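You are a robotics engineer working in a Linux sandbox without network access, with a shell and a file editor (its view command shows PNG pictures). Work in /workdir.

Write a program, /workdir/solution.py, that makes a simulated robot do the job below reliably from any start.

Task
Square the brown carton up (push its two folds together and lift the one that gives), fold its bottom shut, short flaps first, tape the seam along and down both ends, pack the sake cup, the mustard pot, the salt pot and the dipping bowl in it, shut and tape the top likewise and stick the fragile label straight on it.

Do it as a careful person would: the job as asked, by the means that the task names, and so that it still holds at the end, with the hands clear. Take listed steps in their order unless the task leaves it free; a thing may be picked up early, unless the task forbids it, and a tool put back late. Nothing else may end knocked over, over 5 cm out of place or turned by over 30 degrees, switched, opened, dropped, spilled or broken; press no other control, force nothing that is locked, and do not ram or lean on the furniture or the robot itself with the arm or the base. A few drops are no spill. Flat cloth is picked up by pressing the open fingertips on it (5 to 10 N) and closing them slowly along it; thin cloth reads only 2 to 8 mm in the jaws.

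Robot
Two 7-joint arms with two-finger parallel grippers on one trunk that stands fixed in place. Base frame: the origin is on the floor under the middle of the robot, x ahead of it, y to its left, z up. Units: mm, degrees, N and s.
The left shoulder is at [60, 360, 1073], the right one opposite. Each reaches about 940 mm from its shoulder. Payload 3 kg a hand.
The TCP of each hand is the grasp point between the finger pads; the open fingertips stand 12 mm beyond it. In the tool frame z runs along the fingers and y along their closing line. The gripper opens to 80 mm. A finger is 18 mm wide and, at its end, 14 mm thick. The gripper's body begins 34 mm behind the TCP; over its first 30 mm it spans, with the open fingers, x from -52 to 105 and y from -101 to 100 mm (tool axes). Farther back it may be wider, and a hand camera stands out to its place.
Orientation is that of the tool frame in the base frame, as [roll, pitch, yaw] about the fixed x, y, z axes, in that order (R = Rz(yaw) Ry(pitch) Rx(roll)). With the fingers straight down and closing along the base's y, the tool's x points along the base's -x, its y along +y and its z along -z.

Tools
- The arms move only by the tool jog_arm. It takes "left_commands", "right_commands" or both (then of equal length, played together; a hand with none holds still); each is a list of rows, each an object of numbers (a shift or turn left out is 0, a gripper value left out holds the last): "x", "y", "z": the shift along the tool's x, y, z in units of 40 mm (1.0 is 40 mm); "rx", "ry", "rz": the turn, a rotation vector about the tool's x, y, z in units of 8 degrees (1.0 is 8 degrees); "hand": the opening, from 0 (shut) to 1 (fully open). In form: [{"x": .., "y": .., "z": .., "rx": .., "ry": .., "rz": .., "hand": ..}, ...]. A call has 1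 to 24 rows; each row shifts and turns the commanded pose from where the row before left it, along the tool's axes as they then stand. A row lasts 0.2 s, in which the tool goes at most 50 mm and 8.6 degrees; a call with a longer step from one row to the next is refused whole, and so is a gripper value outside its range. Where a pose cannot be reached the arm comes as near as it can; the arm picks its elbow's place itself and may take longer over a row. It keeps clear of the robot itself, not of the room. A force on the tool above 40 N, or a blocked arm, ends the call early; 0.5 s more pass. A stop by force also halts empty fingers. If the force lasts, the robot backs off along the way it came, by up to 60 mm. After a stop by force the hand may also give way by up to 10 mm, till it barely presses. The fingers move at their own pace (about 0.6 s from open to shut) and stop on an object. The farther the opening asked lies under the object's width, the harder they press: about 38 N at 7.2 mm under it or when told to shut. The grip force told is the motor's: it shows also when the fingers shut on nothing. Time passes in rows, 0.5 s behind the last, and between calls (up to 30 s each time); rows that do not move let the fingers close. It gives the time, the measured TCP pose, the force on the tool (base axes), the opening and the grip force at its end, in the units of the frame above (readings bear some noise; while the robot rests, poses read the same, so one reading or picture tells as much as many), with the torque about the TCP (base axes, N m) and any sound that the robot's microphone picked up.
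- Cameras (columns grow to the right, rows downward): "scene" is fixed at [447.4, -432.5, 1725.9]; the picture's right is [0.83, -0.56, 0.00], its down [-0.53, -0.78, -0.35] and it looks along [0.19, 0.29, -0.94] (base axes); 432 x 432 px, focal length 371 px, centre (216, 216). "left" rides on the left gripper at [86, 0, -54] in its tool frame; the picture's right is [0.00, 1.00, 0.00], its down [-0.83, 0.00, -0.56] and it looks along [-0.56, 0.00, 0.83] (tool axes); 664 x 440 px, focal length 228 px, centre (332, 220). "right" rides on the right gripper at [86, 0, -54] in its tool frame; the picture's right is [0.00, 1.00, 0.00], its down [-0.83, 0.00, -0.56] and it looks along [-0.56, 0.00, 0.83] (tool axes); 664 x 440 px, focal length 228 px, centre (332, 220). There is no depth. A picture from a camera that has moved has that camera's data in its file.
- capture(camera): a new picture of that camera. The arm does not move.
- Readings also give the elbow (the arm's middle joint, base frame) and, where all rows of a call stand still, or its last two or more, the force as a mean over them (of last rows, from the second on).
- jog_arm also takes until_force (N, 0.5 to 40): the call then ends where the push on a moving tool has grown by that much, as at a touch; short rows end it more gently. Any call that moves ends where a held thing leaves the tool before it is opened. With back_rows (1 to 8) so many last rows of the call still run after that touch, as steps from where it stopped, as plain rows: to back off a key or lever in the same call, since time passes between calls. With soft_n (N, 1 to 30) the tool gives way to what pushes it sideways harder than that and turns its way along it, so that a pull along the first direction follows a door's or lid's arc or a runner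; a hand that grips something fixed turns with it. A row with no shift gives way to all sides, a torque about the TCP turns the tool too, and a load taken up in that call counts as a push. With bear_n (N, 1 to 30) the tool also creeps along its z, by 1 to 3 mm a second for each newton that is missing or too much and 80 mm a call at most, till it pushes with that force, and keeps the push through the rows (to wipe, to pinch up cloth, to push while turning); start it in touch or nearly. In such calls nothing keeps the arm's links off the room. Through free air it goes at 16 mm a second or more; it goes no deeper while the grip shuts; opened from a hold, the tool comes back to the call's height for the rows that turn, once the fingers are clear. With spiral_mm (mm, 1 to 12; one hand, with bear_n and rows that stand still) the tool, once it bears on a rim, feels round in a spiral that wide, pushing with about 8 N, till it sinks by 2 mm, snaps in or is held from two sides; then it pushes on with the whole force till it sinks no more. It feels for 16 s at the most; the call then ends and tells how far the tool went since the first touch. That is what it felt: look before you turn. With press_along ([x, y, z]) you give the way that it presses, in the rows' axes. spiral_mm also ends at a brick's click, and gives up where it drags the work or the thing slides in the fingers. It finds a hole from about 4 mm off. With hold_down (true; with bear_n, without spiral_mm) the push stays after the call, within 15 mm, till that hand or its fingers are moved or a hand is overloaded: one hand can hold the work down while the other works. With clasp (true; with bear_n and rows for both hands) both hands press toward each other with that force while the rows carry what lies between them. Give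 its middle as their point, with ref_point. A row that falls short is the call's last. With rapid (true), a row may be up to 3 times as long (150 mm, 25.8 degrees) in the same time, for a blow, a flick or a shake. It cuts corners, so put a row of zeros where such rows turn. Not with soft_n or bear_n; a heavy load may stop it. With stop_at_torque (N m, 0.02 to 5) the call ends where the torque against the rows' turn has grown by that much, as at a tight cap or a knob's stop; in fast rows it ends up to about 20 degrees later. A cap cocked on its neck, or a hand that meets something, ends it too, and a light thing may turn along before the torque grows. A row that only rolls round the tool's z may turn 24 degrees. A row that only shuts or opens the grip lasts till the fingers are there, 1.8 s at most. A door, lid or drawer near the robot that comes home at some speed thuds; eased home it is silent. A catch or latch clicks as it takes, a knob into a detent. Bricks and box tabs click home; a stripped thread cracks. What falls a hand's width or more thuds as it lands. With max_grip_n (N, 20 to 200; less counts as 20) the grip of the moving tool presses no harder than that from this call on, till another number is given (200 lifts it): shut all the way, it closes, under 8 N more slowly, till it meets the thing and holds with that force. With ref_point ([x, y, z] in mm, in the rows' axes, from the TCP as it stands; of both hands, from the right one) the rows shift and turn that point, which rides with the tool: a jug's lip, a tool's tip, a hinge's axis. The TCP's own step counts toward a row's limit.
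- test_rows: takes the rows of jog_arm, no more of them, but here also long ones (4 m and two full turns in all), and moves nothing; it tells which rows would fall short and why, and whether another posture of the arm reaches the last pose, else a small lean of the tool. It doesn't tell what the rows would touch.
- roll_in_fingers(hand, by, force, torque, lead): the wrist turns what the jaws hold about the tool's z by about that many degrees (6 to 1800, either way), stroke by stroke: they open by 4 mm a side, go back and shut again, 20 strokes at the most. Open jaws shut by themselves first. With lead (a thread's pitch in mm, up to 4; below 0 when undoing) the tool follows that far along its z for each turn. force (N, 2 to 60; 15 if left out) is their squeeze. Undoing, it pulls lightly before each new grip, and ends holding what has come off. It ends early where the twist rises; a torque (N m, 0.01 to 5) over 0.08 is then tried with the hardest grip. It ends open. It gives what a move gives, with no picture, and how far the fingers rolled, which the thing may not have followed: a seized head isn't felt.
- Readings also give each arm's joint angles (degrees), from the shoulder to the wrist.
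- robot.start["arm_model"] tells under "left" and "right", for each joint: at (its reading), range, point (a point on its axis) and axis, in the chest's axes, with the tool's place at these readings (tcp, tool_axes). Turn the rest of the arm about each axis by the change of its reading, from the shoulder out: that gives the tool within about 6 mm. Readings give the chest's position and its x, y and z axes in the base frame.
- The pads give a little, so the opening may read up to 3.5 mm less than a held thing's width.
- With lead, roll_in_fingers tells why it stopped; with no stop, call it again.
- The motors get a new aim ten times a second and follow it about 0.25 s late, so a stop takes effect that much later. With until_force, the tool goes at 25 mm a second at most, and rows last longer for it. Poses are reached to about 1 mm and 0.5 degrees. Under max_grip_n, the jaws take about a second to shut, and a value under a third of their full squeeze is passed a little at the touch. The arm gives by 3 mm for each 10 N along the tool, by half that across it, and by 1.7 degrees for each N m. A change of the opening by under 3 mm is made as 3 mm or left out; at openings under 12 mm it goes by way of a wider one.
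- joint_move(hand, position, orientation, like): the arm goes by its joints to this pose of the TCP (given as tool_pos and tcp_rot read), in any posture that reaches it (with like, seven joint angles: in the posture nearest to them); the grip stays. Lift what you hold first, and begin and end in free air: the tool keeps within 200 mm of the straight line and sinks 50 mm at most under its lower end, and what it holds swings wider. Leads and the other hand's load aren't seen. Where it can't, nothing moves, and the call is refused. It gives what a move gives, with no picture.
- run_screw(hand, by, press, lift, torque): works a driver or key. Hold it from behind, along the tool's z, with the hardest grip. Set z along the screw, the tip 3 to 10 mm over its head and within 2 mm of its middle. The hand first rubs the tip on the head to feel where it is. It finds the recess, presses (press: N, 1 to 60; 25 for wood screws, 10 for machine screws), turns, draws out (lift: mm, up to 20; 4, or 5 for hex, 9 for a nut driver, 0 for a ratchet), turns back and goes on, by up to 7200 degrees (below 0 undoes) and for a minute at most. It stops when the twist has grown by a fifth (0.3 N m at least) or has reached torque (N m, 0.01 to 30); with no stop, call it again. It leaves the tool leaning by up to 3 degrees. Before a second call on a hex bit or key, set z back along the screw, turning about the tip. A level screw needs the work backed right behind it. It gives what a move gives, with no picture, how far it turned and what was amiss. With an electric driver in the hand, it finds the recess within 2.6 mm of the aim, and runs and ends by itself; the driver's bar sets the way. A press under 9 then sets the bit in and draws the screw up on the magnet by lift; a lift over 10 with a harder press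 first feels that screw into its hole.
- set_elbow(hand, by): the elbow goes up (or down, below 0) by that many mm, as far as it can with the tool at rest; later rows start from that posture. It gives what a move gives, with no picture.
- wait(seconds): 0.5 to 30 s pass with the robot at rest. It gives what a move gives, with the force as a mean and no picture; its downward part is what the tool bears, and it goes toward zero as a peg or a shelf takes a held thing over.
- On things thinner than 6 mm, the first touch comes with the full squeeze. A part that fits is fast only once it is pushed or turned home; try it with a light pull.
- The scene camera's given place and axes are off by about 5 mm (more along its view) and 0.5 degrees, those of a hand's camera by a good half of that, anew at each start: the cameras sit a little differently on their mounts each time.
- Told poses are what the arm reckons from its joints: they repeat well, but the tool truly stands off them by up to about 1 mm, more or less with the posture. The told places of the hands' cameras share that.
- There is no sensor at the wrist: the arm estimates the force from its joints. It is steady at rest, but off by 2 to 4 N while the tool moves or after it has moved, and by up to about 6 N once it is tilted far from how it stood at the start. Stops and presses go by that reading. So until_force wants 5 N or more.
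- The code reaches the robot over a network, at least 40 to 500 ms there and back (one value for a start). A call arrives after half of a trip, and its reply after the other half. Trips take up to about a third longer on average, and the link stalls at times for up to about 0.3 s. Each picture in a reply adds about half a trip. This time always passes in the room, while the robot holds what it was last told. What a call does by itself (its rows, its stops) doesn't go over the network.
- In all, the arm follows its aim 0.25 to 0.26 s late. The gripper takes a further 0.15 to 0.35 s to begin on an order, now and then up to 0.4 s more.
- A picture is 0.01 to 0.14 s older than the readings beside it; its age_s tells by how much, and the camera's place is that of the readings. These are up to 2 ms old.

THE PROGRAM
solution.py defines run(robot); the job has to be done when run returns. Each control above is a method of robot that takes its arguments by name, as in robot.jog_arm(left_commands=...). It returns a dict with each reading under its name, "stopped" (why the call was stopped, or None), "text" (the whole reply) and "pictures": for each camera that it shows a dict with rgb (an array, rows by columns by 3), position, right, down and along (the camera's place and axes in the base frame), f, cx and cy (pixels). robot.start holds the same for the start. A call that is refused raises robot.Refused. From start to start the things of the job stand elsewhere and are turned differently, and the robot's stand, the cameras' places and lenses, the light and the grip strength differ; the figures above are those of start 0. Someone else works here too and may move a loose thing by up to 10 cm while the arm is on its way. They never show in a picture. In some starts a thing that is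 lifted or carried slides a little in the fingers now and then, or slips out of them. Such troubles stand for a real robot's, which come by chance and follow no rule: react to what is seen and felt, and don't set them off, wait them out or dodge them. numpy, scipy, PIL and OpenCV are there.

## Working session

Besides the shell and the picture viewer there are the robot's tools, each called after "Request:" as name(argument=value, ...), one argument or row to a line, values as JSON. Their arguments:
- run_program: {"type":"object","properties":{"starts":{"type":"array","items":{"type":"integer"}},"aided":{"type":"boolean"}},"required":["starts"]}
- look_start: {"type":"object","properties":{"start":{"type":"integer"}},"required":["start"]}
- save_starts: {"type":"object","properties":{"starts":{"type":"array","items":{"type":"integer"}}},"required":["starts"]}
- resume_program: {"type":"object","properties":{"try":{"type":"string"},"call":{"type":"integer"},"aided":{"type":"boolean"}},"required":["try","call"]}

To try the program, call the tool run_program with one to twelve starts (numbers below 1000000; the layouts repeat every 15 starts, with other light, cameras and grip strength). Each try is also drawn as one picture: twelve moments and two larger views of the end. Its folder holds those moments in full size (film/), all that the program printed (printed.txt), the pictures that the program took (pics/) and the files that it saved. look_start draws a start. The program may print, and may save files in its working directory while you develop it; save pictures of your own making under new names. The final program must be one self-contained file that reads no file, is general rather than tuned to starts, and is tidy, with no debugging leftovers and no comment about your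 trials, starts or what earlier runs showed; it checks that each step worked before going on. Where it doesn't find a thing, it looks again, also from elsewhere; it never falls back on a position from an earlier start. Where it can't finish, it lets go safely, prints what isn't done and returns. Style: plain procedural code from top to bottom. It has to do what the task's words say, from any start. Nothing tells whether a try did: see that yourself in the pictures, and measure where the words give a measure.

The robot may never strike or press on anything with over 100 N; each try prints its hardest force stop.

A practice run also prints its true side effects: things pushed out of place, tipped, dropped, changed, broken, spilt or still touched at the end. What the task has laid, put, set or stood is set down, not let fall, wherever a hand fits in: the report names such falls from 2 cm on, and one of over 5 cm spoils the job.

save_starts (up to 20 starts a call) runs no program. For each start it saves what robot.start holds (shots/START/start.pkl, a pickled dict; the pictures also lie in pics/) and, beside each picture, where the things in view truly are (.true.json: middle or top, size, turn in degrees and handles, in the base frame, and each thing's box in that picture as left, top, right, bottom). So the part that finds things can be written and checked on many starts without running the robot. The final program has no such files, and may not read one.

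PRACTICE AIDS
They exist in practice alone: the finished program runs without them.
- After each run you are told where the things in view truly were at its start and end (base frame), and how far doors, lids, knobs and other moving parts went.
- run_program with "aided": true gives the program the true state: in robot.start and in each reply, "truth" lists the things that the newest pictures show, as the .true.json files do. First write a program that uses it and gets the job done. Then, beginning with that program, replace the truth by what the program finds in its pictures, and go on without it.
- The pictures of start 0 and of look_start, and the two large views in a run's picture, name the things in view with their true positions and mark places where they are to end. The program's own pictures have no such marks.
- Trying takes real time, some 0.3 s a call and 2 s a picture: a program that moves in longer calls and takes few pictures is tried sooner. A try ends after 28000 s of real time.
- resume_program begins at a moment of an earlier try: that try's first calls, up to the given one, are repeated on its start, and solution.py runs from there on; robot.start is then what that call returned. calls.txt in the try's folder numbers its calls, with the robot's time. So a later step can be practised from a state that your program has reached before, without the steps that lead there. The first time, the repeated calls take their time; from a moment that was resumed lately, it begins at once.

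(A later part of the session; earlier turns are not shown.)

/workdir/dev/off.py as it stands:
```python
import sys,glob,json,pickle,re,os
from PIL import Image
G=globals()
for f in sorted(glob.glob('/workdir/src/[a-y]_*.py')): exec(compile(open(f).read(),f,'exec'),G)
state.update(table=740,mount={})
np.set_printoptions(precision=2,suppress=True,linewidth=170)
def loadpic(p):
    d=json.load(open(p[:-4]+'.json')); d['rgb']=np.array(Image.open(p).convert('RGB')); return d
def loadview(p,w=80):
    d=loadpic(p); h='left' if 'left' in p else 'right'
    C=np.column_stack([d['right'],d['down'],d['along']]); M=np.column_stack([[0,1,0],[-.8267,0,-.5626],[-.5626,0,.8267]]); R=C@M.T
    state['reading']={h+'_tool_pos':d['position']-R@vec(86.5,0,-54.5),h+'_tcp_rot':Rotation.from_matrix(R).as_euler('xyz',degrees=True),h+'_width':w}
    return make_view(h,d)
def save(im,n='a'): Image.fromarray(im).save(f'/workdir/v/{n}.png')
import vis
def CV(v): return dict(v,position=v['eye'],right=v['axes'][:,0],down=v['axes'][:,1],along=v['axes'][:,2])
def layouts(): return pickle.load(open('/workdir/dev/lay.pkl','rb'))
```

```bash
cd /workdir/dev; time python3 plan.py 2>&1 | tail -20
```

```text
0 drag101 dip(639,-90)R180/0:24 sal(787,-99)L-15/45:25 | dip(639,12)R360/30:24* mus(655,155)R120/30:13* sal(759,-12)R105/0:7 sal(640,144)R120/30:14* sak(710,59)R330/30:24* 1s
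1 drag0 dip(888,-37)R375/45s:10 sal(687,32)R180/0:24 mus(776,181)L265/-6^:6 | dip(655,144)R120/30:7* mus(763,144)R390/30:6* sal(703,60)R315/30:21* sak(595,59)R180/30:25* 2s
2 drag0 dip(766,90)R360/30:25 sal(733,301)L75/45s:8 | dip(660,120)R360/30:21* mus(576,194)R135/30:25* sal(768,132)R390/30:14* sak(866,35)L0/52:21 sak(640,48)R150/30:25* 1s
3 drag0 | dip(762,151)R390/30:8* mus(667,344)L255/-22^:8 mus(640,24)R150/30:25* sal(657,258)R390/30:14* sak(661,130)R315/30:22* 1s
4 drag0 sal(793,163)L75/30:25 dip(798,399)L255/-14^s:-2 | dip(691,216)R390/30:9* mus(771,281)L0/30:13 mus(643,120)R315/30:25* sal(667,300)L180/0:24 sal(643,120)R315/30:25* sak(583,235)R345/30:25* 2s
5 drag0 sal(779,75)L180/0:24 sak(624,100)R165/0:23 | dip(614,308)L255/-22^s:-0 dip(746,60)R375/30:13* mus(709,166)R360/30:10* sal(614,204)R360/30:19* sak(650,108)R135/30:23* 2s
6 drag26 sal(788,3)R360/15:24 mus(887,-34)R375/45s:10 dip(788,239)L275/-14^:2 | dip(640,180)R390/30:17* mus(784,60)R375/30:25* sal(664,72)R135/30:25* sak(798,165)L15/30s:19 sak(640,36)R150/30:25* 2s
7 drag52 sal(910,-175)R360/45:20 sak(678,-4)R180/0:24 dip(777,128)L270/2^:-0 mus(596,170)R265/-22^s:-0 | dip(668,120)R120/30:4* mus(764,-12)R345/30:5* sal(596,60)R270/30:25* sak(704,36)R300/30:25* 4s
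8 drag57 sak(710,-36)R180/0:24 | dip(596,74)R135/30:22* mus(730,153)L240/0:13 mus(744,132)R390/30:16* sal(636,178)L105/45:25 sal(636,120)R390/30:21* sak(704,36)R300/30:25* 1s
9 drag35 sak(662,43)R180/0:24 | dip(790,51)R360/30:24* mus(629,248)L90/45:12 mus(737,36)R375/30:19* sal(759,186)L45/45:23 sal(736,36)R375/30:19* sak(641,84)R135/30:25* 1s
10 drag42 mus(783,21)L-15/15:18 sak(721,102)L180/0:22 sal(767,193)L255/-14^:2 | dip(639,199)L105/45:6 dip(723,0)R300/30:11* mus(639,72)R330/30:25* sal(723,168)L255/0:9 sal(640,36)R315/30:25* sak(747,84)R345/30:25* 4s
11 drag66 mus(824,-88)R360/15:12 | dip(711,185)L75/45:4 dip(640,168)R120/30:9* mus(760,96)R360/30:18* sal(781,-2)R330/30:21* sak(650,71)R135/30:25* 1s
12 drag0 sak(728,129)R360/30:25 mus(748,405)L280/-22^:5 | dip(656,264)R390/30:11* mus(640,156)R330/30:25* sal(661,399)L90/52:17 sal(640,84)R330/30:25* sak(724,180)R390/30:19* 2s
13 drag0 | dip(649,121)R330/30:22* mus(718,243)L180/0:24 mus(637,36)R150/30:25* sal(894,91)L0/52:15 sal(637,36)R150/30:25* sak(625,235)R360/30:25* 1s
14 drag83 sak(676,-17)R180/0:23 mus(789,-9)R360/15:24 | dip(722,70)R345/30:13* mus(640,144)R120/30:16* sal(754,163)L45/52:16 sal(676,132)R390/30:17* sak(640,24)R165/30:24* 1s
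real	0m27.828s
user	0m27.891s
sys	0m0.068s
```

```bash
cd /workdir; cat src/d_fit.py src/e_find.py src/f_survey.py
```

```text
# ---------------------------------------------------------------- fitting outlines to pictures

def shades(view, blur):
    """Per pixel: how light, how red and how yellow it is (all as logarithms), and whether it is clear."""
    if ("shades", blur) not in view:
        red, green, blue = np.log(cv2.GaussianBlur(view["rgb"].astype(np.float32), (0, 0), blur) + 20).transpose(2, 0, 1)
        view["shades", blur] = np.dstack([(red + green + blue) / 3, red - green, green - blue, view["clear"]])
    return view["shades", blur]


def sample(view, points, blur=0.7):
    pixels = np.clip(project(view, points), -9, 9999).astype(np.float32)
    values = cv2.remap(shades(view, blur), pixels.reshape(len(pixels), -1, 2), None, cv2.INTER_LINEAR)
    return values.reshape(*points.shape[:-1], 4)


def outline(corners, spacing, contrast, closed=True):
    """Rows of (point, direction, contrast) along a polygon. The contrast weighs by how much its left side is
    lighter, redder and yellower than its right side; zeros stand for any difference."""
    corners, rows = vec(*corners), []
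    for a, b in list(zip(corners, np.roll(corners, -1, 0)))[:None if closed else -1]:
        count = max(1, round(np.linalg.norm(b - a) / spacing))
        rows += [(*a + (b - a) * (k + 0.5) / count, *unit(b - a), *contrast) for k in range(count)]
    return vec(*rows)


def rectangle(u0, u1, w0, w1, z):
    return [(u0, w0, z), (u1, w0, z), (u1, w1, z), (u0, w1, z)]


def circle(u, w, z, radius):
    return [vec(u, w, z) + toward(angle) * radius / cos(9) for angle in range(0, 360, 18)]


def silhouette(view, place, corners, spacing, contrast):
    """The outline that a convex body at about this place shows to a camera."""
    pixels = project(view, vec(*[local(place, *corner) for corner in corners])).astype(np.float32)
    return outline(vec(*corners)[cv2.convexHull(pixels, clockwise=True, returnPoints=False).ravel()], spacing, contrast)


def match(views, edges, places, step):
    """How well the edges show in the views (1 at best), for each place (x, y, heading, rise)."""
    R = Rotation.from_euler("z", places[:, 2:3], degrees=True).as_matrix().transpose(0, 2, 1).astype(np.float32)
    origins = (places[:, None, [0, 1, 3]] + Z * state["table"]).astype(np.float32)
    total = seen = 0
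    for view, rows in zip(views, edges):
        points = origins + rows[:, :3].astype(np.float32) @ R
        left = np.cross(view["eye"].astype(np.float32) - points, rows[:, 3:6].astype(np.float32) @ R)
        left *= max(1.6, 0.7 * step) / np.sqrt((left * left).sum(-1, keepdims=True))
        inner, outer = (sample(view, points + side * left, 0.7 if step < 5 else 1.5) for side in (1, -1))
        change, clear = (inner - outer)[..., :3], inner[..., 3] * outer[..., 3] > 0.99
        strength = np.where(rows[:, 6:].any(1), (change * rows[:, 6:]).sum(-1), abs(change) @ vec(4, 8, 6))
        total, seen = total + (strength / np.hypot(strength, 1) * clear).sum(1), seen + clear.sum(1)
    return total / np.maximum(seen, 0.7 * np.sqrt(len(views)) * np.mean([len(rows) for rows in edges]))


def fit(views, edges, guess, spans, step):
    """Search round a place, coarse to fine, by spans in x, y, heading and rise. Gives the place and its match."""
    edges = edges if isinstance(edges, list) else [edges] * len(views)
    best, spans = np.r_[guess, 0, 0][:4], np.r_[spans, 0, 0][:4]
    per_mm = vec(1, 1, np.degrees(1 / max(np.hypot(*rows[:, :2].T).mean() for rows in edges)), 1)
    while True:
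        ranges = [np.arange(-n, n + 1) for n in np.ceil(spans / per_mm / step - 1e-6)]
        places = best + vec(*itertools.product(*ranges)) * per_mm * step
        scores = np.concatenate([match(views, edges, places[k:k + 2000], step) for k in range(0, len(places), 2000)])
        best = places[scores.argmax()]
        if step < 0.4:
            return best, scores.max()
        spans, step = (spans > 0) * per_mm * step, step / 2


# ---------------------------------------------------------------- finding things

def find_flat(views, guess, spans, rise):
    """The flat carton's middle and the heading from its left fold to its right one."""
    half = [(-181, 0, 6), (-181, -50, 6), (-177.5, -52, 7), (-177.5, -123, 7), (-33, -123, 12), (-28, -127, 13),
            (178, -127, 12), (178, -52, 12), (181.5, -50, 11), (181.5, 0, 11)]
    corners = half + [(u, -w, z) for u, w, z in half[-2:0:-1]]
    place = fit(views, outline(corners, 70, CARD), guess, spans, 10)[0]
    place, score = fit(views, outline(corners, 15, CARD), place, (6, 6, 2, rise), 3)
    return place if score > 0.4 else None


def find_gun(views, guess, spans):
    hub = outline(circle(36, 9.5, 54.5, 37), 99, RED)
    place = fit(views, np.vstack([hub, outline(rectangle(-153, -28, -30, -4, 35), 25, RED)]), guess, spans, 10)[0]
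    handle = rectangle(-153.5, -28, -28, -6.5, 16) + rectangle(-153.5, -28, -28, -6.5, 42)
    edges = [np.vstack([hub, silhouette(view, place, handle, 15, RED)]) for view in views]
    place, score = fit(views, edges, place, (4, 4, 4), 2)
    return place[:3] if score > 0.45 else None


def find_label(views, guess, spans, height=FEEDER):
    """The label's middle and the heading from its free end to its red band."""
    edges = np.vstack([outline(rectangle(-57, 57, -38, 38, height), 19, WHITE), outline(rectangle(25, 52, -33, 33, height), 19, RED)])
    place, score = fit(views, edges, guess, spans, 8)
    return place[:3] if score > 0.52 else None


def pot_of_colour(shade):
    miss, name = min((np.linalg.norm((shade - colour) / (0.17, 0.25)), name) for name, (_, _, colour) in POTS.items())
    return name if miss < 1 else None


def find_pot(views, name, guess, spans):
    """A pot is a dark mouth in a rim of its own colour."""
    height, mouth, _ = POTS[name]
    edges, rim = outline(circle(0, 0, height, mouth), 99, DARK), vec(*circle(0, 0, height, mouth + 2.5))
    places = vec(*[(guess[0] + dx, guess[1] + dy, 0, 0) for dx in np.arange(-spans[0], spans[0] + 1, 4)
                   for dy in np.arange(-spans[1], spans[1] + 1, 4)])
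    scores = match(views, [edges[::2]] * len(views), places, 4)
    for _ in range(8):
        peak = places[scores.argmax()]
        scores[np.linalg.norm(places - peak, axis=1) < 25] = -1
        place, score = fit(views, edges, peak, (6, 6), 2)
        shade = np.vstack([sample(view, rim + on_table(place)) for view in views])
        shade = shade[shade[:, 3] > 0.99]
        if score > 0.55 and len(shade) and pot_of_colour(np.median(shade[:, 1:3], 0)) == name:
            return place[:3]
    return None


def find_rolls(views, left_of, right_of):
    """The y of both paper rolls' axes, which lie beyond these. If they don't show, they are taken to lie close by."""
    lowest, highest, edges = left_of + 40, right_of - 40 + ROLLS_APART, []
    middle = (lowest + highest) / 2
    for view in views:
        axis = vec(0, 0 if view["hand"] == "left" else -ROLLS_APART, ROLL_HEIGHT)
        sight = (view["eye"] - on_table((0, middle)) - axis) * (0, 1, 1)
        angle = np.degrees(np.arccos(ROLL_RADIUS / np.linalg.norm(sight)))
        flanks = [axis + turn(X, side * angle) @ unit(sight) * ROLL_RADIUS for side in (1, -1)]
        edges.append(np.vstack([outline([flank - X * 100, flank + X * 100], 15, ANY, False) for flank in flanks]))
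    place, score = fit(views, edges, (800, middle), (0, abs(highest - middle)), 2)
    return (place[1], place[1] - ROLLS_APART) if score > 0.6 else (left_of + 80, right_of - 120)


def box_faces(base, short, long, skew=0):
    """Walls and upper flaps of the standing carton, each as (corner, side, side). The flaps' angles count inward
    from upright; skew is by how much the corners are off square."""
    walls, flaps = [], []
    for heading in (0, 90, 180, 270):
        out, along, end = toward(heading), toward(heading + 90), heading % 180 == 0
        depth, half = (HALF_LENGTH, HALF_WIDTH) if end else (HALF_WIDTH, HALF_LENGTH)
        hinge, angle = (base + WALL, short) if end else (base + WALL + BOARD, long)
        walls.append((out * (depth + BOARD) - along * (half + BOARD), along * 2 * (half + BOARD), Z * hinge))
        flaps.append((out * (depth + 2) - along * (half - 2) + Z * (hinge + BOARD * sin(angle)), along * 2 * (half - 2),
                      (Z * cos(angle) - out * sin(angle)) * FLAP))
    return vec(*walls, *flaps) @ vec(X, toward(90 + skew), Z)


def unhidden(rows, view, place, faces):
    """Those rows of an outline that none of the faces hides from the camera."""
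    eye = turn(Z, -place[2]) @ (view["eye"] - on_table(place))
    keep = np.ones(len(rows), bool)
    for corner, a, b in faces:
        to_face = np.linalg.inv(np.column_stack([a, b, unit(np.cross(a, b))]))
        start, end = (rows[:, :3] - corner) @ to_face.T, to_face @ (eye - corner)
        crossing = (start + (end - start) * start[:, 2:] / (start[:, 2:] - end[2]))[:, :2]
        keep &= (start[:, 2] * np.sign(end[2]) > -1) | (abs(crossing - 0.5) > 0.505).any(1)
    return rows[keep]


def find_box(views, guess, spans, shape):
    def fit_faces(place, skew, with_flaps, spans, step):
        faces = box_faces(*shape, skew)
        rows = [outline([c + b, c, c + a], 20 if with_flaps else 10, ANY, False) for c, a, b in faces[:4]]
        if shape[2] == 90:
            rows.append(outline([(*c[:2], shape[0] + HEIGHT - 1) for c, _, _ in faces[:4]], 10, ANY))
        elif with_flaps:
            rows += [outline([c, c + b, c + a + b, c + a], 20, ANY, False) for c, a, b in faces[4:]]
        return fit(views, [unhidden(np.vstack(rows), view, place, faces) for view in views], place, spans, step)

    rough = fit_faces(guess, 0, True, spans, 4)[0]
    place, score = max((fit_faces(rough, skew, False, (3, 3, 1.5), 1.5) for skew in range(-5, 6)), key=lambda found: found[1])
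    return place[:3], score


def survey():
    """Look at the bench from several sides, calibrate the hand cameras and find the things of the job."""
    views = [make_view(hand, state["reading"]["pictures"][hand]) for hand in HANDS]
    stations = [((600, 180, 1100, 180, 12), (600, -350, 1100, 180, 12)),
                ((640, 90, 1040, 90, 10), (640, -260, 1040, 120, 10)),
                ((780, 160, 1060, 0, 30), (780, -380, 1060, 360, 30)),
                ((700, 250, 1010, 150, 30), (720, -480, 1010, 240, 30))]
    for offset in (vec(0, 0, 0), vec(-50, -60, 60)):
        for pair in stations:
            move(*[eye_at(station[:3] + offset, tilted(*station[3:])) for station in pair])
            views += [look(hand) for hand in HANDS]
        heights = calibrate(views)
        heights = heights[(heights > 550) & (heights < 900)]
        commonest = max(heights, key=lambda z: (abs(heights - z) < 3).sum())
        state["table"] = np.percentile(heights[abs(heights - commonest) < 16], 25)
        flat = find_flat(views[3::2], (740, -220, -90), (120, 300, 40), 12)
        if flat is None:
            continue
        state["table"] += flat[3]
        state["box"] = flat[:3]
        state["gun"] = find_gun(views[3::2], (820, -540, 5), (170, 250, 55))
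        state["label"] = find_label(views[2::2], (860, 180, 0), (110, 250, 45))
        state["pots"] = {name: find_pot(views[2:], name, (750, 100), (220, 400)) for name in POTS}
        if all(place is not None for place in (state["gun"], state["label"], *state["pots"].values())):
            leftmost = max(state["label"][1] + 35, *(place[1] for place in state["pots"].values()))
            state["rolls"], state["gun home"] = find_rolls(views, leftmost, state["gun"][1] - 50), state["gun"]
            return
    raise RuntimeError("not all things of the job can be seen")


def station(hand, place):
    """A pose high beside the carton, from which the hand's camera sees it."""
    heading = 120 if hand == "left" else 240
    return drawn_in(hand, eye_at(on_table(place, 380) + toward(heading) * 280, tilted(heading, -8)))


def locate_box(base, short, long):
    """Look at the standing carton with both hands and note where it is."""
    for offset, spans in (((0, 0, 0), (16, 16, 7)), ((-40, 0, 0), (110, 110, 20))):
        move(*[station(hand, state["box"] + offset) for hand in HANDS])
        views = [look(hand) for hand in HANDS]
        place, score = find_box(views, state["box"], spans, (base, short, long))
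        if score > 0.45:
            state["box"] = place
            return place
    raise RuntimeError("the carton doesn't stand as it should")


def on_box(u, w, z):
    return local(state["box"], u, w, z)
```

```bash
cd /workdir; cat src/g_pots.py src/j_pack.py
```

```text
# ---------------------------------------------------------------- room for the hand

def shoulder(hand):
    start = state["robot"].start
    return vec(*start["arm_model"][hand]["point"][0]) + start["chest position"]


def wrist(hand, pose):
    """Where the forearm ends, and the way from the tool's axis to there."""
    heel, along = pose[0] - pose[1][:, 2] * 207, pose[1][:, 2]
    back = unit(np.cross(np.cross(along, shoulder(hand) - heel), along))
    return heel + back * 88, back


def reach_to_spare(hand, pose):
    """The mm left till the arm is stretched, or the degrees left till the wrist is wound up, whichever is less."""
    arm = wrist(hand, pose)[0] - shoulder(hand)
    wound = swing_and_heading(hand, pose[1])[1] - heading_of(arm) - (135 if hand == "left" else 225)
    return min(ARM - np.linalg.norm(arm), 155 - abs(wound))


def drawn_in(hand, pose):
    """The pose, moved toward the robot if the arm doesn't reach it."""
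    while np.linalg.norm(arm := wrist(hand, pose)[0] - shoulder(hand)) > ARM - 2:
        pose = shifted(pose, -3 * toward(heading_of(arm)))
    return pose


def hand_balls(hand, pose):
    """Balls (x, y, z, radius) that fill the fingers, the gripper, its camera, the wrist and the forearm."""
    gap = pose[2] / 2
    balls = [(0, side * (gap + y), z, r) for side in (-1, 1) for y, z, r in ((7, 4, 10), (12, -18, 13))]
    balls += [(0, y, -54, 21) for y in range(-84, 85, 21)] + [(0, y, -80, 30) for y in (-75, 75)]
    balls += [(43 * cos(a), 43 * sin(a), -55, 11) for a in range(0, 360, 45)]
    balls += [(x, y, -59, 19) for x in (72, 98) for y in (-10, 10)] + [(0, 0, z, 52) for z in (-105, -155, -205)]
    balls = vec(*balls)
    balls[:, :3] = pose[0] + balls[:, :3] @ pose[1].T
    centre, back = wrist(hand, pose)
    bracket = np.cross(pose[1][:, 2], back) * (-75 if hand == "left" else 75)
    forearm = unit(shoulder(hand) - centre)
    return np.vstack([balls, *[(*centre + shift, 55) for shift in (0, bracket, bracket + forearm * 80, forearm * 180)]])


def solid(place, half_u=0, half_w=0, top=0, rounded=0, bulge=0):
    """An obstacle: an upright rectangle, widened sideways by rounded and to all sides by bulge."""
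    return place, half_u, half_w, top, rounded, bulge


def gap_to(balls, solids):
    """For each ball, the room between it and the nearest solid."""
    gaps = np.full(len(balls), np.inf)
    for place, half_u, half_w, top, rounded, bulge in solids:
        u, w, z = ((balls[:, :3] - on_table(place)) @ np.column_stack([toward(place[2]), toward(place[2] + 90), Z])).T
        aside = np.maximum(np.hypot(np.maximum(abs(u) - half_u, 0), np.maximum(abs(w) - half_w, 0)) - rounded, 0)
        gaps = np.minimum(gaps, np.hypot(aside, np.maximum(z - top, 0)) - bulge - balls[:, 3])
    return gaps


def fixtures():
    """The table, the feeder, its label and the paper rolls."""
    feeder = (*local(state["label"], 26, 0, 0)[:2], state["label"][2])
    return [solid(feeder, 999, 999, -8), solid(feeder, 60, 60, 75), solid(state["label"], 58, 39, 76),
            *[solid((800, y, 0), 400, 0, ROLL_HEIGHT, bulge=ROLL_RADIUS) for y in state["rolls"]]]


def other_pots(name):
    return [solid(place, top=POTS[other][0], rounded=POT_RADIUS) for other, place in state["pots"].items() if other != name]


def open_box(place):
    return [solid(place, HALF_LENGTH + 38, HALF_WIDTH + 4, 170), solid(place, HALF_LENGTH + 4, HALF_WIDTH + 54, 162)]


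def pack_spot():
    """Where the carton is packed: as far from the pots as the tape gun and the left arm's reach allow."""
    return vec(676, np.clip(state["gun"][1] + 215, -260, -175), ACROSS)


# ---------------------------------------------------------------- handling pots

def pot_pose(place, heading, tilt, short, height, opening=70):
    """A hold of the pot at place, with the TCP at that height and that much short of the pot's axis."""
    return on_table(place, height) - toward(heading) * short * np.sign(tilt), tilted(heading, tilt), opening


def lifted(pose, height, opening=None):
    """The pose that much higher, and a little to the side that the wrist is on."""
    way = 2 * Z - pose[1][:, 2]
    return shifted(pose, way / way[2] * min(height, 70) + Z * max(height - 70, 0), opening)


def best_hold(place, solids, hands=HANDS, tilts=(0, 15, 30, 45, 52), shorts=(0,), height=POT_GRIP, step=15):
    """The roomiest way to hold a pot at a place, as (room, hand, heading, tilt, short, height)."""
    holds = []
    for hand, part, tilt, short in itertools.product(hands, range(15, 360, step), tilts, shorts):
        heading = LOWEST_HEADING[hand] // 15 * 15 + part
        pose = pot_pose(place, heading, tilt, short, height)
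        room = reach_to_spare(hand, pose)
        room = min(room, gap_to(hand_balls(hand, pose), solids).min()) if room > 0 else -99
        ease = min(room, 22) + min(room, 5) - 0.06 * abs(tilt) - 0.01 * abs(heading - 180) - 0.8 * short
        holds.append((ease, room, hand, heading, tilt, short, height))
    return max(holds)[1:]


def travel(hand, pose, height):
    """Go up, across at that height over the table, and down to the pose."""
    up, over = (shifted(end, Z * max(state["table"] + height - end[0][2], 0)) for end in (aim(hand), pose))
    count = (rows_needed(hand, up, over, FREE_PACE, 7.5) + 2) // 3
    move_one(hand, [drawn_in(hand, between(hand, up, over, k / count) if k else up) for k in range(count + 1)] + [pose])


def look_from(hand, point, R):
    travel(hand, drawn_in(hand, eye_at(point, R)), 260)
    return look(hand)


def drag(point, shift):
    """Press the right fingertips on a thing's top at point, and slide it over the table."""
    def room(pose):
        return min(min(reach_to_spare("right", end), *gap_to(hand_balls("right", end), fixtures()[1:]), 15)
                   for end in (pose, shifted(pose, shift)))

    press = max((tips_at(point, tilted(heading, tilt), 40, edge=-9)
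                 for tilt in (0, 15, 30, 45, 55) for heading in (*range(180, 391, 15), *range(165, 74, -15))), key=room)
    travel("right", shifted(press, Z * 12), 160)
    if move(right=shifted(press, -Z * 10), mm=2, until_force=8):
        move(right=[shifted(aim("right"), way - Z * 3.5) for way in (0, shift)], mm=6)
    move(right=shifted(aim("right"), Z * 40), mm=10)


def stand_aside(hand):
    pose = on_table((480, 430 if hand == "left" else -450), 330), tilted(180), 80
    if np.linalg.norm(aim(hand)[0] - pose[0]) > 5:
        travel(hand, pose, 260)


def search_pots():
    """Look for the loose pots again and note where they stand."""
    stand_aside("right")
    views = [look_from("left", on_table((x, y), 380), tilted(heading, 25))
             for x, y, heading in ((600, 60, 150), (640, state["rolls"][0] - 130, 180), (780, 60, 0))]
    for name in state["pots"]:
        place = find_pot(views, name, (750, 100), (230, 420))
        require(place is not None, f"the {name} doesn't stand anywhere in sight")
        state["pots"][name] = place


def leave_pot(hand):
    let_go(hand, 70)
    move_one(hand, lifted(aim(hand), 60), mm=12)


def pick_pot(name, hold):
    """Take a pot and lift it a little. False if it isn't where it was noted; then its new place is noted."""
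    _, hand, *grip = hold
    stand_aside(HANDS[hand == "left"])
    noted = state["pots"][name]
    travel(hand, lifted(pot_pose(noted, *grip), 60, 80), 240)
    place = find_pot([look(hand)], name, noted, (120, 120))
    if place is not None:
        state["pots"][name] = place
        if np.linalg.norm(place - noted) > 7:
            return False
        pose = pot_pose(place, *grip)
        move_one(hand, [lifted(pose, 40), pose], mm=8, until_force=12)
        if np.linalg.norm(aim(hand)[0] - pose[0]) < 4 and 30 < shut(hand, 25) < 58:
            state["taken at"][hand] = aim(hand)
            move_one(hand, lifted(aim(hand), 60), mm=12)
            return True
    leave_pot(hand)
    search_pots()
    return False


def free_spot(name, hold, keep_out, solids, near):
    """A free spot near that place where this hold can set the pot down, and the pose for that."""
    _, hand, _, tilt, short, height = hold
    front = min(640, *(place[0] for place in state["pots"].values()))
    spots = vec(*[(x, y, state["table"] + 30, POT_RADIUS) for x in np.arange(front, 860, 12) for y in np.arange(-60, state["rolls"][0], 12)])
    room = np.minimum(gap_to(spots, fixtures()[1:] + other_pots(name)), gap_to(spots - (0, 0, 30, 0), keep_out) + 20)
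    wish = np.minimum(room, 50) - 0.12 * np.linalg.norm(spots[:, :2] - near, axis=1)
    spots = [spots[k] for k in np.argsort(-wish) if room[k] > 20 and np.linalg.norm(spots[k, :2] - state["pots"][name][:2]) > 25]
    for spot in spots[:150]:
        room, _, *grip = best_hold(spot, solids, (hand,), (tilt,), (short,), height)
        if room > 6 and best_hold(spot, fixtures() + other_pots(name) + open_box(pack_spot()), tilts=(0, 30, 45))[0] > 6:
            return vec(*spot[:2], 0), pot_pose(spot, *grip, None)
    return None, None


def holds_for(names, boxes):
    """Ways to take one of these pots, the surest first: where it is tight, higher up and with the fingers' edges."""
    wide, tight = dict(shorts=(0, 8)), dict(tilts=(-30, -22, -14, -6, 2), step=5)
    for least, short, high in ((3, None, False), (2, 0, False), (-1, 0, True), (-2, 3, True), (-4, 6, True)):
        for name in names:
            solids = fixtures() + other_pots(name) + boxes
            way = wide if short is None else dict(tight, shorts=(short,), height=HIGHEST_GRIP[name] if high else POT_GRIP + 2)
            holds = sorted((best_hold(state["pots"][name], solids, (hand,), **way) for hand in HANDS), reverse=True)
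            yield from ((name, hold, solids) for hold in holds if hold[0] > least)


def shift_pot(names, keep_out, boxes, near):
    """Carry the first of these pots that a hand has room for to a free spot."""
    for name, hold, solids in holds_for(names, boxes):
        hand, (spot, pose) = hold[1], free_spot(name, hold, keep_out, solids, near)
        if spot is None:
            continue
        if pick_pot(name, hold):
            travel(hand, lifted(pose, 60), 240 if boxes else 150)
            move_one(hand, lifted(pose, 7), mm=8)
            move_one(hand, lifted(pose, -0.3), mm=1, until_force=7)
            leave_pot(hand)
            state["pots"][name] = spot
            state["shifted"].append(name)
        return True
    return False


def hook_pot(name, keep_out, boxes):
    """Put one fingertip into a pot that no hold has room for, and slide it to where there is more."""
    def way_is_free(shift):
        balls = vec(*[(*on_table(place + shift * part, 20), POT_RADIUS - 2) for part in (0.25, 0.5, 0.75, 1)])
        return (place + shift)[0] > 620 and gap_to(balls, solids[1:] + (boxes or keep_out[:1])).min() > 0

    def room(hook):
        hand, poses = hook[0], [shifted(hook[1], shift * part) for part in (0, 0.5, 1)]
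        return min(min(12, reach_to_spare(hand, pose), *gap_to(hand_balls(hand, pose), solids)) for pose in poses)

    place, solids = state["pots"][name], fixtures() + other_pots(name) + boxes
    mouth = on_table(place, POTS[name][0] - 6)
    hooks = [(hand, tips_at(mouth + toward(heading + side) * 47, tilted(heading, tilt), 80))
             for tilt, hand, heading, side in itertools.product((0, -8, 15, -16, 32, -28), HANDS, range(0, 360, 10), (90, -90))]
    shifts = filter(way_is_free, [toward(way) * far for far in (45, 90) for way in range(0, 360, 20)])
    for shift in sorted(shifts, key=lambda shift: -best_hold(place + shift, solids, tilts=(0, 30, 45), step=30)[0])[:3]:
        hand, pose = hook = max(hooks, key=room)
        if room(hook) > -4:
            stand_aside(HANDS[hand == "left"])
            travel(hand, lifted(pose, 60), 240)
            move_one(hand, lifted(pose, 14), mm=8)
            move_one(hand, pose, mm=2, until_force=6)
            move_one(hand, shifted(aim(hand), shift), mm=4, until_force=15)
            move_one(hand, lifted(aim(hand), 60), mm=8)
            search_pots()
            return True
    return False


def free_pots(names, keep_out, boxes):
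    """Shift one of these pots toward the packing place. Failing that, slide one out of its corner, or shift
    another pot away, the least handled and nearest first."""
    def rank(other):
        distance = min(np.linalg.norm(state["pots"][other] - state["pots"][name]) for name in names)
        return other in names, state["shifted"].count(other), distance

    fresh = [name for name in names if state["shifted"][-2:] != [name, name]]
    cornered = (name for name in names if best_hold(state["pots"][name], fixtures() + boxes, shorts=(0, 8))[0] < 3)
    require(shift_pot(fresh, keep_out, boxes, (640, pack_spot()[1] + 290))
            or any(hook_pot(name, keep_out, boxes) for name in cornered)
            or any(shift_pot([other], keep_out, boxes, (600, state["rolls"][0])) for other in sorted(state["pots"], key=rank)),
            f"no hand can get at the {names[0]}")


def recover_pot(slip):
    leave_pot(slip.args[0])
    search_pots()


def clear_pots(keep_out):
    """Move those pots that stand where the carton needs room, or that it would shut off."""
    def in_the_way(name):
        place = state["pots"][name]
        return (gap_to(vec((*on_table(place), POT_RADIUS)), keep_out)[0] < 0
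                or best_hold(place, fixtures() + open_box(pack_spot()))[0] < 4)

    for _ in range(14):
        names = [name for name in POTS if in_the_way(name)]
        if not names:
            return
        try:
            free_pots(names, keep_out, [])
        except Slip as slip:
            recover_pot(slip)
    raise RuntimeError("the pots could not be moved out of the carton's way")


# ---------------------------------------------------------------- packing

def fetch_pot(name):
    """Take the pot with the right hand, held for packing. False if it first had to be found or moved within reach."""
    boxes = open_box(state["box"])
    hold = best_hold(state["pots"][name], fixtures() + other_pots(name) + boxes, ("right",), (30,))
    if hold[0] > 4:
        return pick_pot(name, hold)
    free_pots([name], [solid(state["box"], HALF_LENGTH + 125, 400)], boxes)
    return False


def in_box(u, w, z, roll=0, pivot=0, opening=None):
    """The right hand's pose in the carton with the TCP at (u, w, z) and the camera over the nearer long wall, then
    rolled about a point pivot above the TCP so that the fingers swing toward greater u. The gripper is as long as
    the carton, so only this reaches the ends."""
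    rolled = turn(toward(state["box"][2] + 90), -roll)
    return on_box(u, w, z + pivot) - rolled @ Z * pivot, rolled @ tilted(state["box"][2] + 90 * np.sign(w), 30), opening


def set_in(name, u, across, roll):
    """Fetch a pot and stand it on the carton's floor; across gives w at three heights on its way down."""
    floor = (2 * BOARD if roll else BOARD) + 14 * abs(sin(roll))
    way = [in_box(u, w, floor + POT_GRIP + height, roll, -POT_GRIP) for w, height in zip(across, (190, 45, 0))]
    for _ in range(12):
        try:
            if fetch_pot(name):
                travel("right", way[0], 240)
                move(right=way[1], mm=15)
                move(right=way[2], mm=4, until_force=15)
                require(aim("right")[0][2] < way[2][0][2] + 15, f"something is in the {name}'s way in the carton")
                let_go("right", width("right") + 11)
                move(right=shifted(aim("right"), Z * 30), mm=10)
                del state["pots"][name]
                return
        except Slip as slip:
            recover_pot(slip)
    raise RuntimeError(f"the {name} could not be packed")


def push_to_end(side, w):
    """Put the shut fingers beside the pot just set down, and open them to slide it to that end."""
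    move(right=in_box(0, w, 78, -12 * side, 60))
    shut("right", 20)
    move(right=[in_box(0, w, 44, -12 * side, 60), in_box(0, w, 44, 8 * side, 60)], mm=8, deg=4)
    move(right=[in_box(0, w, 44, 8 * side, 60, opening) for opening in range(14, 57, 6)], mm=1)
    move(right=in_box(0, w, 80, opening=46), mm=10)


def pack_pots():
    places = (("dipping bowl", 32, (-18, -37, -43), 17), ("mustard pot", -32, (-16, -33, -38), -17),
              ("salt pot", 0, (25, 44, 26), 0), ("sake cup", 0, (-18, -37, -41), 0))
    stand_aside("left")
    for name, u, across, roll in places:
        set_in(name, u, across, roll)
        if roll:
            push_to_end(np.sign(roll), across[-1])
        move(right=in_box(0, across[0], 250), mm=20)
        locate_box(0, -27, -42)
    view = look_from("right", on_box(0, 0, 290), tilted(180, 34))
    for name, u, across, _ in places:
        mouth = outline(circle(0, 0, POTS[name][0] + BOARD, POTS[name][1]), 99, DARK)
        score = fit([view], mouth, on_box(72 * np.sign(u), across[-1], 0)[:2], (27, 27), 3)[1]
        require(score > 0.4, f"the {name} doesn't stand in the carton")
```

```bash
cd /workdir; cat src/h_box.py src/y_run.py
```

```text
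# ---------------------------------------------------------------- squaring the carton up

def within_reach(flat):
    """Where the flat carton has to lie for the left hand to reach its left fold."""
    way = (shoulder("left") - local(flat, -195, 0, 0)) * (1, 1, 0)
    return flat + unit(way) * max(np.linalg.norm(way) - 755, 0)


def lying_spot():
    return vec(660, np.clip(state["gun"][1] + 225, -240, -165), -25)


def carton_way():
    """The parts of the table that the carton and the fingers pass over till it stands."""
    flat, near, lying = state["box"], within_reach(state["box"]), lying_spot()
    parts = np.linspace(0, 1, 6)
    return ([solid(flat + (near - flat) * part, 181, 127, rounded=8) for part in parts]
            + [solid(near + (lying - near) * part, 80, 127, rounded=12) for part in parts]
            + [solid(near, 222, 100, rounded=6), solid(lying, 112, 127, rounded=12), solid((*WORK_SPOT, 0), rounded=150)])


def locate_flat():
    for shift in (-70, -130):
        view = look_from("right", on_table(state["box"], 330) + X * shift, tilted(180, 20))
        flat = find_flat([view], state["box"], (110, 110, 20), 0)
        if flat is not None:
            moved = np.linalg.norm(flat[:3] - state["box"])
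            state["box"] = flat[:3]
            return moved
    raise RuntimeError("the flat carton can't be seen")


def make_room():
    """Clear the pots out of the carton's way and draw it within reach of both hands."""
    for _ in range(5):
        clear_pots(carton_way())
        stand_aside("left")
        if locate_flat() > 10:
            continue
        flat, near = state["box"], within_reach(state["box"])
        if np.linalg.norm(near - flat) < 12:
            return
        drag(local(flat, 0, 0, 10), near - flat)
        state["box"] = near
    raise RuntimeError("the flat carton could not be brought within reach")


def at_folds(place, front, side, squeeze=1, left_tilt=0, right_tilt=0):
    """Both hands' poses against the two folds, while the lower walls rise at these angles from their shared edge."""
    u, edge = toward(place[2]), local(place, 0, 0, BOARD)
    inward = u * cos((side - front) / 2) + Z * sin((side - front) / 2)
    corner = BOARD * sin((front + side) / 2)
    left = edge + (Z * sin(front) - u * cos(front)) * 2 * HALF_LENGTH + inward * (0.75 * squeeze - corner)
    right = edge + (Z * sin(side) + u * cos(side)) * 2 * HALF_WIDTH - inward * (0.25 * squeeze - corner)
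    left_axes, right_axes = tilted(place[2] + 180, -left_tilt), tilted(place[2], -right_tilt)
    return (left - left_axes @ vec(-9, 0, 9), left_axes, 50), (right - right_axes @ vec(-9, 0, 4), right_axes, 50)


def move_both(pairs, **options):
    return move(*map(list, zip(*pairs)), **options)


def feel_table(hand):
    """Touch the table under the upright fingers and tell its height."""
    require(move_one(hand, shifted(aim(hand), -Z * 14), mm=1, until_force=6), "the fingers don't feel the table")
    height = measured(hand)[0][2] - 12
    move_one(hand, shifted(aim(hand), Z * 3))
    return height


def square_up():
    """Push the folds together, lift the left one, overbend the creases so that they stay, and lay the tube down."""
    flat, lying = state["box"], lying_spot()
    edge, middle, end = (vec(*local(place, u, 0, 0)[:2], place[2]) for place, u in ((flat, 30), (lying, 30), (lying, 105)))
    for hand, pose in zip(HANDS[::-1], at_folds(edge + toward(edge[2]) * 5, 0, 2, -26)[::-1]):
        travel(hand, shifted(pose, Z * 30), 200)
    move(*[shifted(aim(hand), -Z * 24) for hand in HANDS], mm=8)
    heights = [feel_table(hand) for hand in HANDS]
    require(max(abs(height - state["table"]) for height in heights) < 5, "a hand came down on the carton")
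    state["table"] = np.mean(heights)
    move(*at_folds(edge, 0, 2, -20), mm=10)
    move(*at_folds(edge, 0, 2, 26), mm=4)
    rising = [(5, 2, 26), (12, 2, 24), (18, 4, 16), (22, 12, 6), (27, 22, 3), (35, 35, 2, 15, 5), (45, 45, 1, 25, 10)]
    move_both([at_folds(edge, *shape) for shape in rising], mm=9, deg=4)
    move_both([at_folds(edge + (middle - edge) * k / 6, 45, 45, 1, 25, 10) for k in range(1, 7)], mm=9, deg=4)
    move_both([at_folds(middle, *shape) for shape in ((52, 52, 1, 28, 15), (58, 58, 1, 30, 18), (67, 67, 1, 30, 20))], mm=9, deg=4)
    call("wait", seconds=30)
    lowering = [(0, 56, 56, 28, 15), (0.1, 46, 56, 28, 10), (0.3, 35, 66, 30, 5), (0.5, 25, 75, 30, 0), (0.75, 14, 85, 30, 0), (1, 6, 91, 30, 0)]
    for part, front, side, *tilts in lowering:
        move(*at_folds(middle + (end - middle) * part, front, side, 1, *tilts), mm=9, deg=4)
    u = toward(lying[2])
    move(shifted(aim("left"), -u * 20), shifted(aim("right"), u * 25), mm=2)
    move([shifted(aim("left"), -u * 40 + Z * 10), shifted(aim("left"), -u * 50 + Z * 230)], shifted(aim("right"), u * 20 + Z * 80), mm=20)
    state["box"] = lying


def stand_up():
    """Take the lying tube by its upper near flap and stand it on its top flaps, bottom up."""
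    def upended(part):
        point = on_table(grip + (local(goal, 40, 76.75, 0) - grip) * part, 223 * sin(90 * part) + level * cos(90 * part) + 5)
        return tips_at(point, turn(Z, (ACROSS - place[2]) * part) @ turn(u, -90 * part) @ R)

    goal, roof = vec(*WORK_SPOT, ACROSS), outline(rectangle(-106, 106, -127, 127, 157), 12, (4, 4, 2))
    for attempt in range(4):
        move(*[station(hand, state["box"] + (40 - 20 * attempt, 0, 0)) for hand in HANDS])
        place, score = fit([look(hand) for hand in HANDS], roof, state["box"], (110, 110, 16, 10) if attempt else (70, 50, 8, 10), 5)
        if score < 0.4:
            continue
        u, w = toward(place[2]), toward(place[2] + 90)
        level, R = 155.25 + place[3], axes(w, Z)
        grip = local(place, 40, -97.5, level)
        stand_aside("left")
        move(right=[(grip - w * 60 + Z * 120, tilted(place[2] - 90, -10), 60), tips_at(grip - w * 50, R)])
        move(right=tips_at(grip, R), mm=15)
        if 2 < shut("right", 30) < 6:
            with suppress(Slip):
                move(right=[upended(part) for part in np.linspace(0, 1, 13)], mm=15, deg=5)
                move(right=shifted(upended(1), -Z * 7), mm=2, until_force=6)
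        done = np.degrees(np.arcsin(np.clip(-aim("right")[1][2, 2], 0, 1))) / 90
        let_go("right", 40)
        move(right=shifted(aim("right"), -60 * aim("right")[1][:, 2]), mm=15)
        if done > 0.65:
            state["box"] = place[:3] + (goal - place[:3]) * done
            return
    raise RuntimeError("the squared carton could not be stood up")


# ---------------------------------------------------------------- flaps

def turn_box(shape, side, goal):
    """Slide the carton to a place by the flap on one side (given as a heading from the seam)."""
    base, short, long = shape
    depth, hinge, splay = (HALF_WIDTH, WALL + BOARD, -long / 2) if side else (HALF_LENGTH, WALL, -short / 2)

    def pinch(place, out=47, opening=None):
        n = toward(place[2] + side)
        flap = n * sin(splay) + Z * cos(splay)
        point = on_table(place, base + hinge) + n * (depth + BOARD / 2) + flap * out
        return tips_at(point, axes(-flap, n if side else -n), opening)

    for _ in range(4):
        start = locate_box(*shape)
        if (abs(start - goal) < (15, 15, 7)).all():
            return
        stand_aside("left")
        move(right=pinch(start, 110, 80))
        move(right=pinch(start), mm=12)
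        if 2 < shut("right", 30) < 6:
            with suppress(Slip):
                move(right=[shifted(pinch(start + (goal - start) * part), Z) for part in np.linspace(0, 1, 8)], mm=15, deg=5)
            done = min(np.linspace(0, 1, 21), key=lambda part: np.linalg.norm(pinch(start + (goal - start) * part)[0] - aim("right")[0]))
            state["box"] = start + (goal - start) * done
        let_go("right", 80)
        move(right=pinch(state["box"], 110), mm=15)
    raise RuntimeError("the carton could not be turned")


def fold_short_flaps(base, start, end):
    """Plough both short flaps in with one finger each, and hold them far past level, since they spring back.
    False if they jam."""
    def plough(angle, away=0, up=0):
        radius, stand_off = np.interp(angle, (0, 50), (50, 36)), BOARD + 14 * max(cos(angle + 25), 0)
        poses = []
        for side in (-1, 1):
            R = turn(toward(state["box"][2] + 90), 25 * side) @ tilted(state["box"][2] - 90)
            pad = on_box(side * (HALF_LENGTH - radius * sin(angle) + stand_off * cos(angle) + away), 0,
                         base + WALL + radius * cos(angle) + stand_off * sin(angle) + up)
            poses.append(tips_at(pad - R[:, 1] * side * 40, R, 80))
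        return poses

    move_both([plough(start, 25, 80), plough(start, 25)])
    if move_both([plough(angle) for angle in np.linspace(start, 36, 5)], mm=5, until_force=14):
        move_both([plough(start, 25), plough(start, 25, 80)], mm=12)
        return False
    move_both([plough(angle) for angle in np.linspace(48, end, 10)], mm=6)
    call("wait", seconds=25)
    move_both([plough(130), plough(110), plough(85), plough(60), plough(40, 0, 100)], mm=12)
    return True


def long_plough(base, side, angle, away=0, up=0):
    radius, stand_off = np.interp(angle, (0, 90), (56, 50)), BOARD + 9 * abs(sin(angle - 52))
    point = on_box(0, side * (HALF_WIDTH - radius * sin(angle) + stand_off * cos(angle) + away),
                   base + WALL + BOARD + radius * cos(angle) + stand_off * sin(angle) + up)
    return tips_at(point, tilted(state["box"][2] + 90 * side, -38), 70)


def fold_long_flaps(base, start, hands):
    """Plough the long flaps on these hands' sides shut, and hold them there."""
    sides = {hand: 1 if hand == "left" else -1 for hand in hands}
    move(**{hand: [long_plough(base, side, start, 50, 80), long_plough(base, side, start, 35)] for hand, side in sides.items()})
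    move(**{hand: [long_plough(base, side, angle) for angle in np.linspace(start, 96, 10)] for hand, side in sides.items()}, mm=6, deg=4)


def fold_long_flaps_over_pots():
    """Over the pots the short flaps can't be overbent. They would jam the first long flap unless they are held down."""
    press = tips_at(on_box(0, 55, WALL - 5), tilted(state["box"][2] + 90), 72)
    move([shifted(press, Z * 110), shifted(press, Z * 40)], long_plough(0, -1, -45, 50, 80))
    move(left=press, mm=6)
    fold_long_flaps(0, -45, ["right"])
    move(left=shifted(press, Z * 90), mm=15)
    fold_long_flaps(0, -60, ["left"])


def hold_seam(base):
    """The left hand takes over both long flaps, astride the seam at its near end."""
    def astride(angle):
        point = on_box(-60, 62 - 62 * sin(angle) + BOARD * cos(angle), base + WALL + BOARD + 62 * cos(angle) + BOARD * sin(angle))
        return tips_at(point, tilted(state["box"][2] + 130, -38), 20, edge=9)

    call("wait", seconds=15)
    move(left=[long_plough(base, 1, 70), long_plough(base, 1, 40), astride(35)], mm=10, deg=4)
    move(left=[astride(angle) for angle in (55, 70, 80, 90, 95)], mm=6, deg=4)
    move(right=[long_plough(base, -1, 96, 40, 30), long_plough(base, -1, 96, 160, 90)], mm=20)


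def splay_flaps(heading, depth, hinge, angle):
    """Bend two opposite top flaps outward; heading points to the left hand's one."""
    def push(bend, up=0):
        radius, stand_off = np.interp(bend, (0, 90), (54, 50)), 9 * abs(cos(bend - 15))
        middle = on_table(state["box"], hinge + radius * cos(bend) + stand_off * sin(bend) + up)
        return [tips_at(middle + toward(way) * (depth + radius * sin(bend) - stand_off * cos(bend)), tilted(way, -15), 64)
                for way in (heading, heading + 180)]

    move_both([push(40, 110), push(-8, 45)])
    move_both([push(bend) for bend in np.linspace(-8, angle, 7)], mm=7)
    move_both([push(angle * 0.7), push(angle * 0.4), push(12), push(12, 60), push(40, 110)], mm=12)


def turn_over():
    """Clasp the carton by its long walls and roll it end over end in two quarter turns, setting it down between."""
    def clasp(u, z, roll, dip, gap):
        poses, rolled = [], turn(toward(state["box"][2] + 90), roll)
        for side in (1, -1):
            R = tilted(state["box"][2] + 90 * side, dip - 90)
            poses.append(tips_at(on_box(u, side * (HALF_WIDTH + BOARD + gap + 9 * abs(sin(dip))), z), rolled @ R, 60))
        return poses

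    move_both([clasp(-45, 250, 0, 50, 50), clasp(-45, 150, 0, 12, 20)])
    move(*clasp(-45, 150, 0, 12, -4), mm=5)
    move(*clasp(-45, 160, 0, 10, -4), mm=5)
    state["box"] = vec(*WORK_SPOT, -6)
    move_both([clasp(-45, 200, 0, 0, -4), clasp(-30, 235, 20, 0, -4), clasp(0, 235, 70, 0, -4),
               clasp(15, 200, 90, 0, -4), clasp(15, 165, 90, 0, -4)], mm=10, deg=5)
    move(*clasp(15, 152, 90, 0, -4), mm=3)
    move_both([clasp(15, 152, 90, 0, 15), clasp(-45, 152, 90, 0, 15)], mm=10)
    move(*clasp(-45, 152, 90, 0, -4), mm=5)
    move_both([clasp(-45, 180, 90, 0, -4), clasp(-30, 195, 110, 0, -4), clasp(0, 195, 150, 0, -4),
               clasp(20, 165, 180, 0, -4), clasp(20, 125, 180, -13, -4), clasp(20, 102, 180, -14, -4)], mm=10, deg=5)
    move(*clasp(20, 88, 180, -14, -4), mm=3)
    move_both([clasp(20, 90, 180, -14, 12), clasp(10, 150, 180, -25, 45), clasp(-10, 280, 180, -25, 80)], mm=15)
    state["box"] = state["box"] - toward(state["box"][2]) * 25
# ---------------------------------------------------------------- the job

def close_bottom():
    turn_box((SKIRT, 0, 0), -90, vec(*WORK_SPOT, ACROSS))
    if not fold_short_flaps(SKIRT, 0, 155):   # a long flap that leans in stands in their way
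        turn_box((SKIRT, 0, 0), -90, vec(*WORK_SPOT, ALONG))
        splay_flaps(state["box"][2] + 90, HALF_WIDTH, SKIRT + WALL + BOARD, 27)
        turn_box((SKIRT, 0, -6), -90, vec(*WORK_SPOT, ACROSS))
        require(fold_short_flaps(SKIRT, 0, 155), "the bottom's short flaps jam")
    turn_box((SKIRT, 90, 0), -90, vec(*WORK_SPOT, ALONG))
    fold_long_flaps(SKIRT, 0, HANDS)
    hold_seam(SKIRT)


def tape_bottom():
    tape_seam(SKIRT)


def open_top():
    turn_over()
    locate_box(0, 0, 0)
    splay_flaps(state["box"][2] + 90, HALF_WIDTH, WALL + BOARD, 88)
    turn_box((0, 0, -42), 0, pack_spot())
    splay_flaps(state["box"][2] + 180, HALF_LENGTH, WALL, 60)
    locate_box(0, -27, -42)


def close_top():
    require(fold_short_flaps(0, -30, 135), "the top's short flaps jam")
    turn_box((0, 80, -40), -90, vec(*WORK_SPOT, ALONG))
    fold_long_flaps_over_pots()
    hold_seam(0)


def tape_top():
    tape_seam(0)


def let_go_safely(hand):
    """Set down what the hand still carries where it took it, open the fingers and draw them back."""
    with suppress(RuntimeError, state["robot"].Refused):
        if hand in state["taken at"] and width(hand) > 15 and state["reading"][hand + "_grasp_force"] > 8:
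            travel(hand, shifted(state["taken at"][hand], Z * 25), 400)
            move_one(hand, shifted(state["taken at"][hand], -Z * 3), mm=2, until_force=7)
    with suppress(RuntimeError, state["robot"].Refused):
        let_go(hand, width(hand) + 12)
        move_one(hand, lifted(aim(hand), 150), mm=10)


STEPS = [survey, make_room, square_up, stand_up, close_bottom, tape_bottom, open_top, pack_pots, close_top, tape_top,
         stick_label, return_gun]


def run(robot):
    state.clear()
    state.update({"robot": robot, "reading": robot.start, "heard": "", "mount": {}, "taken at": {}, "shifted": []})
    state["aim"] = {hand: measured(hand) for hand in HANDS}
    for index, step in enumerate(STEPS):
        try:
            step()
        except (RuntimeError, robot.Refused) as problem:
            for hand in HANDS[::-1]:
                let_go_safely(hand)
            print(f"Stopped by {problem!r}. Not done:", ", ".join(left.__name__.replace("_", " ") for left in STEPS[index:]))
            return
    print("The carton is packed, taped and labelled.")
```

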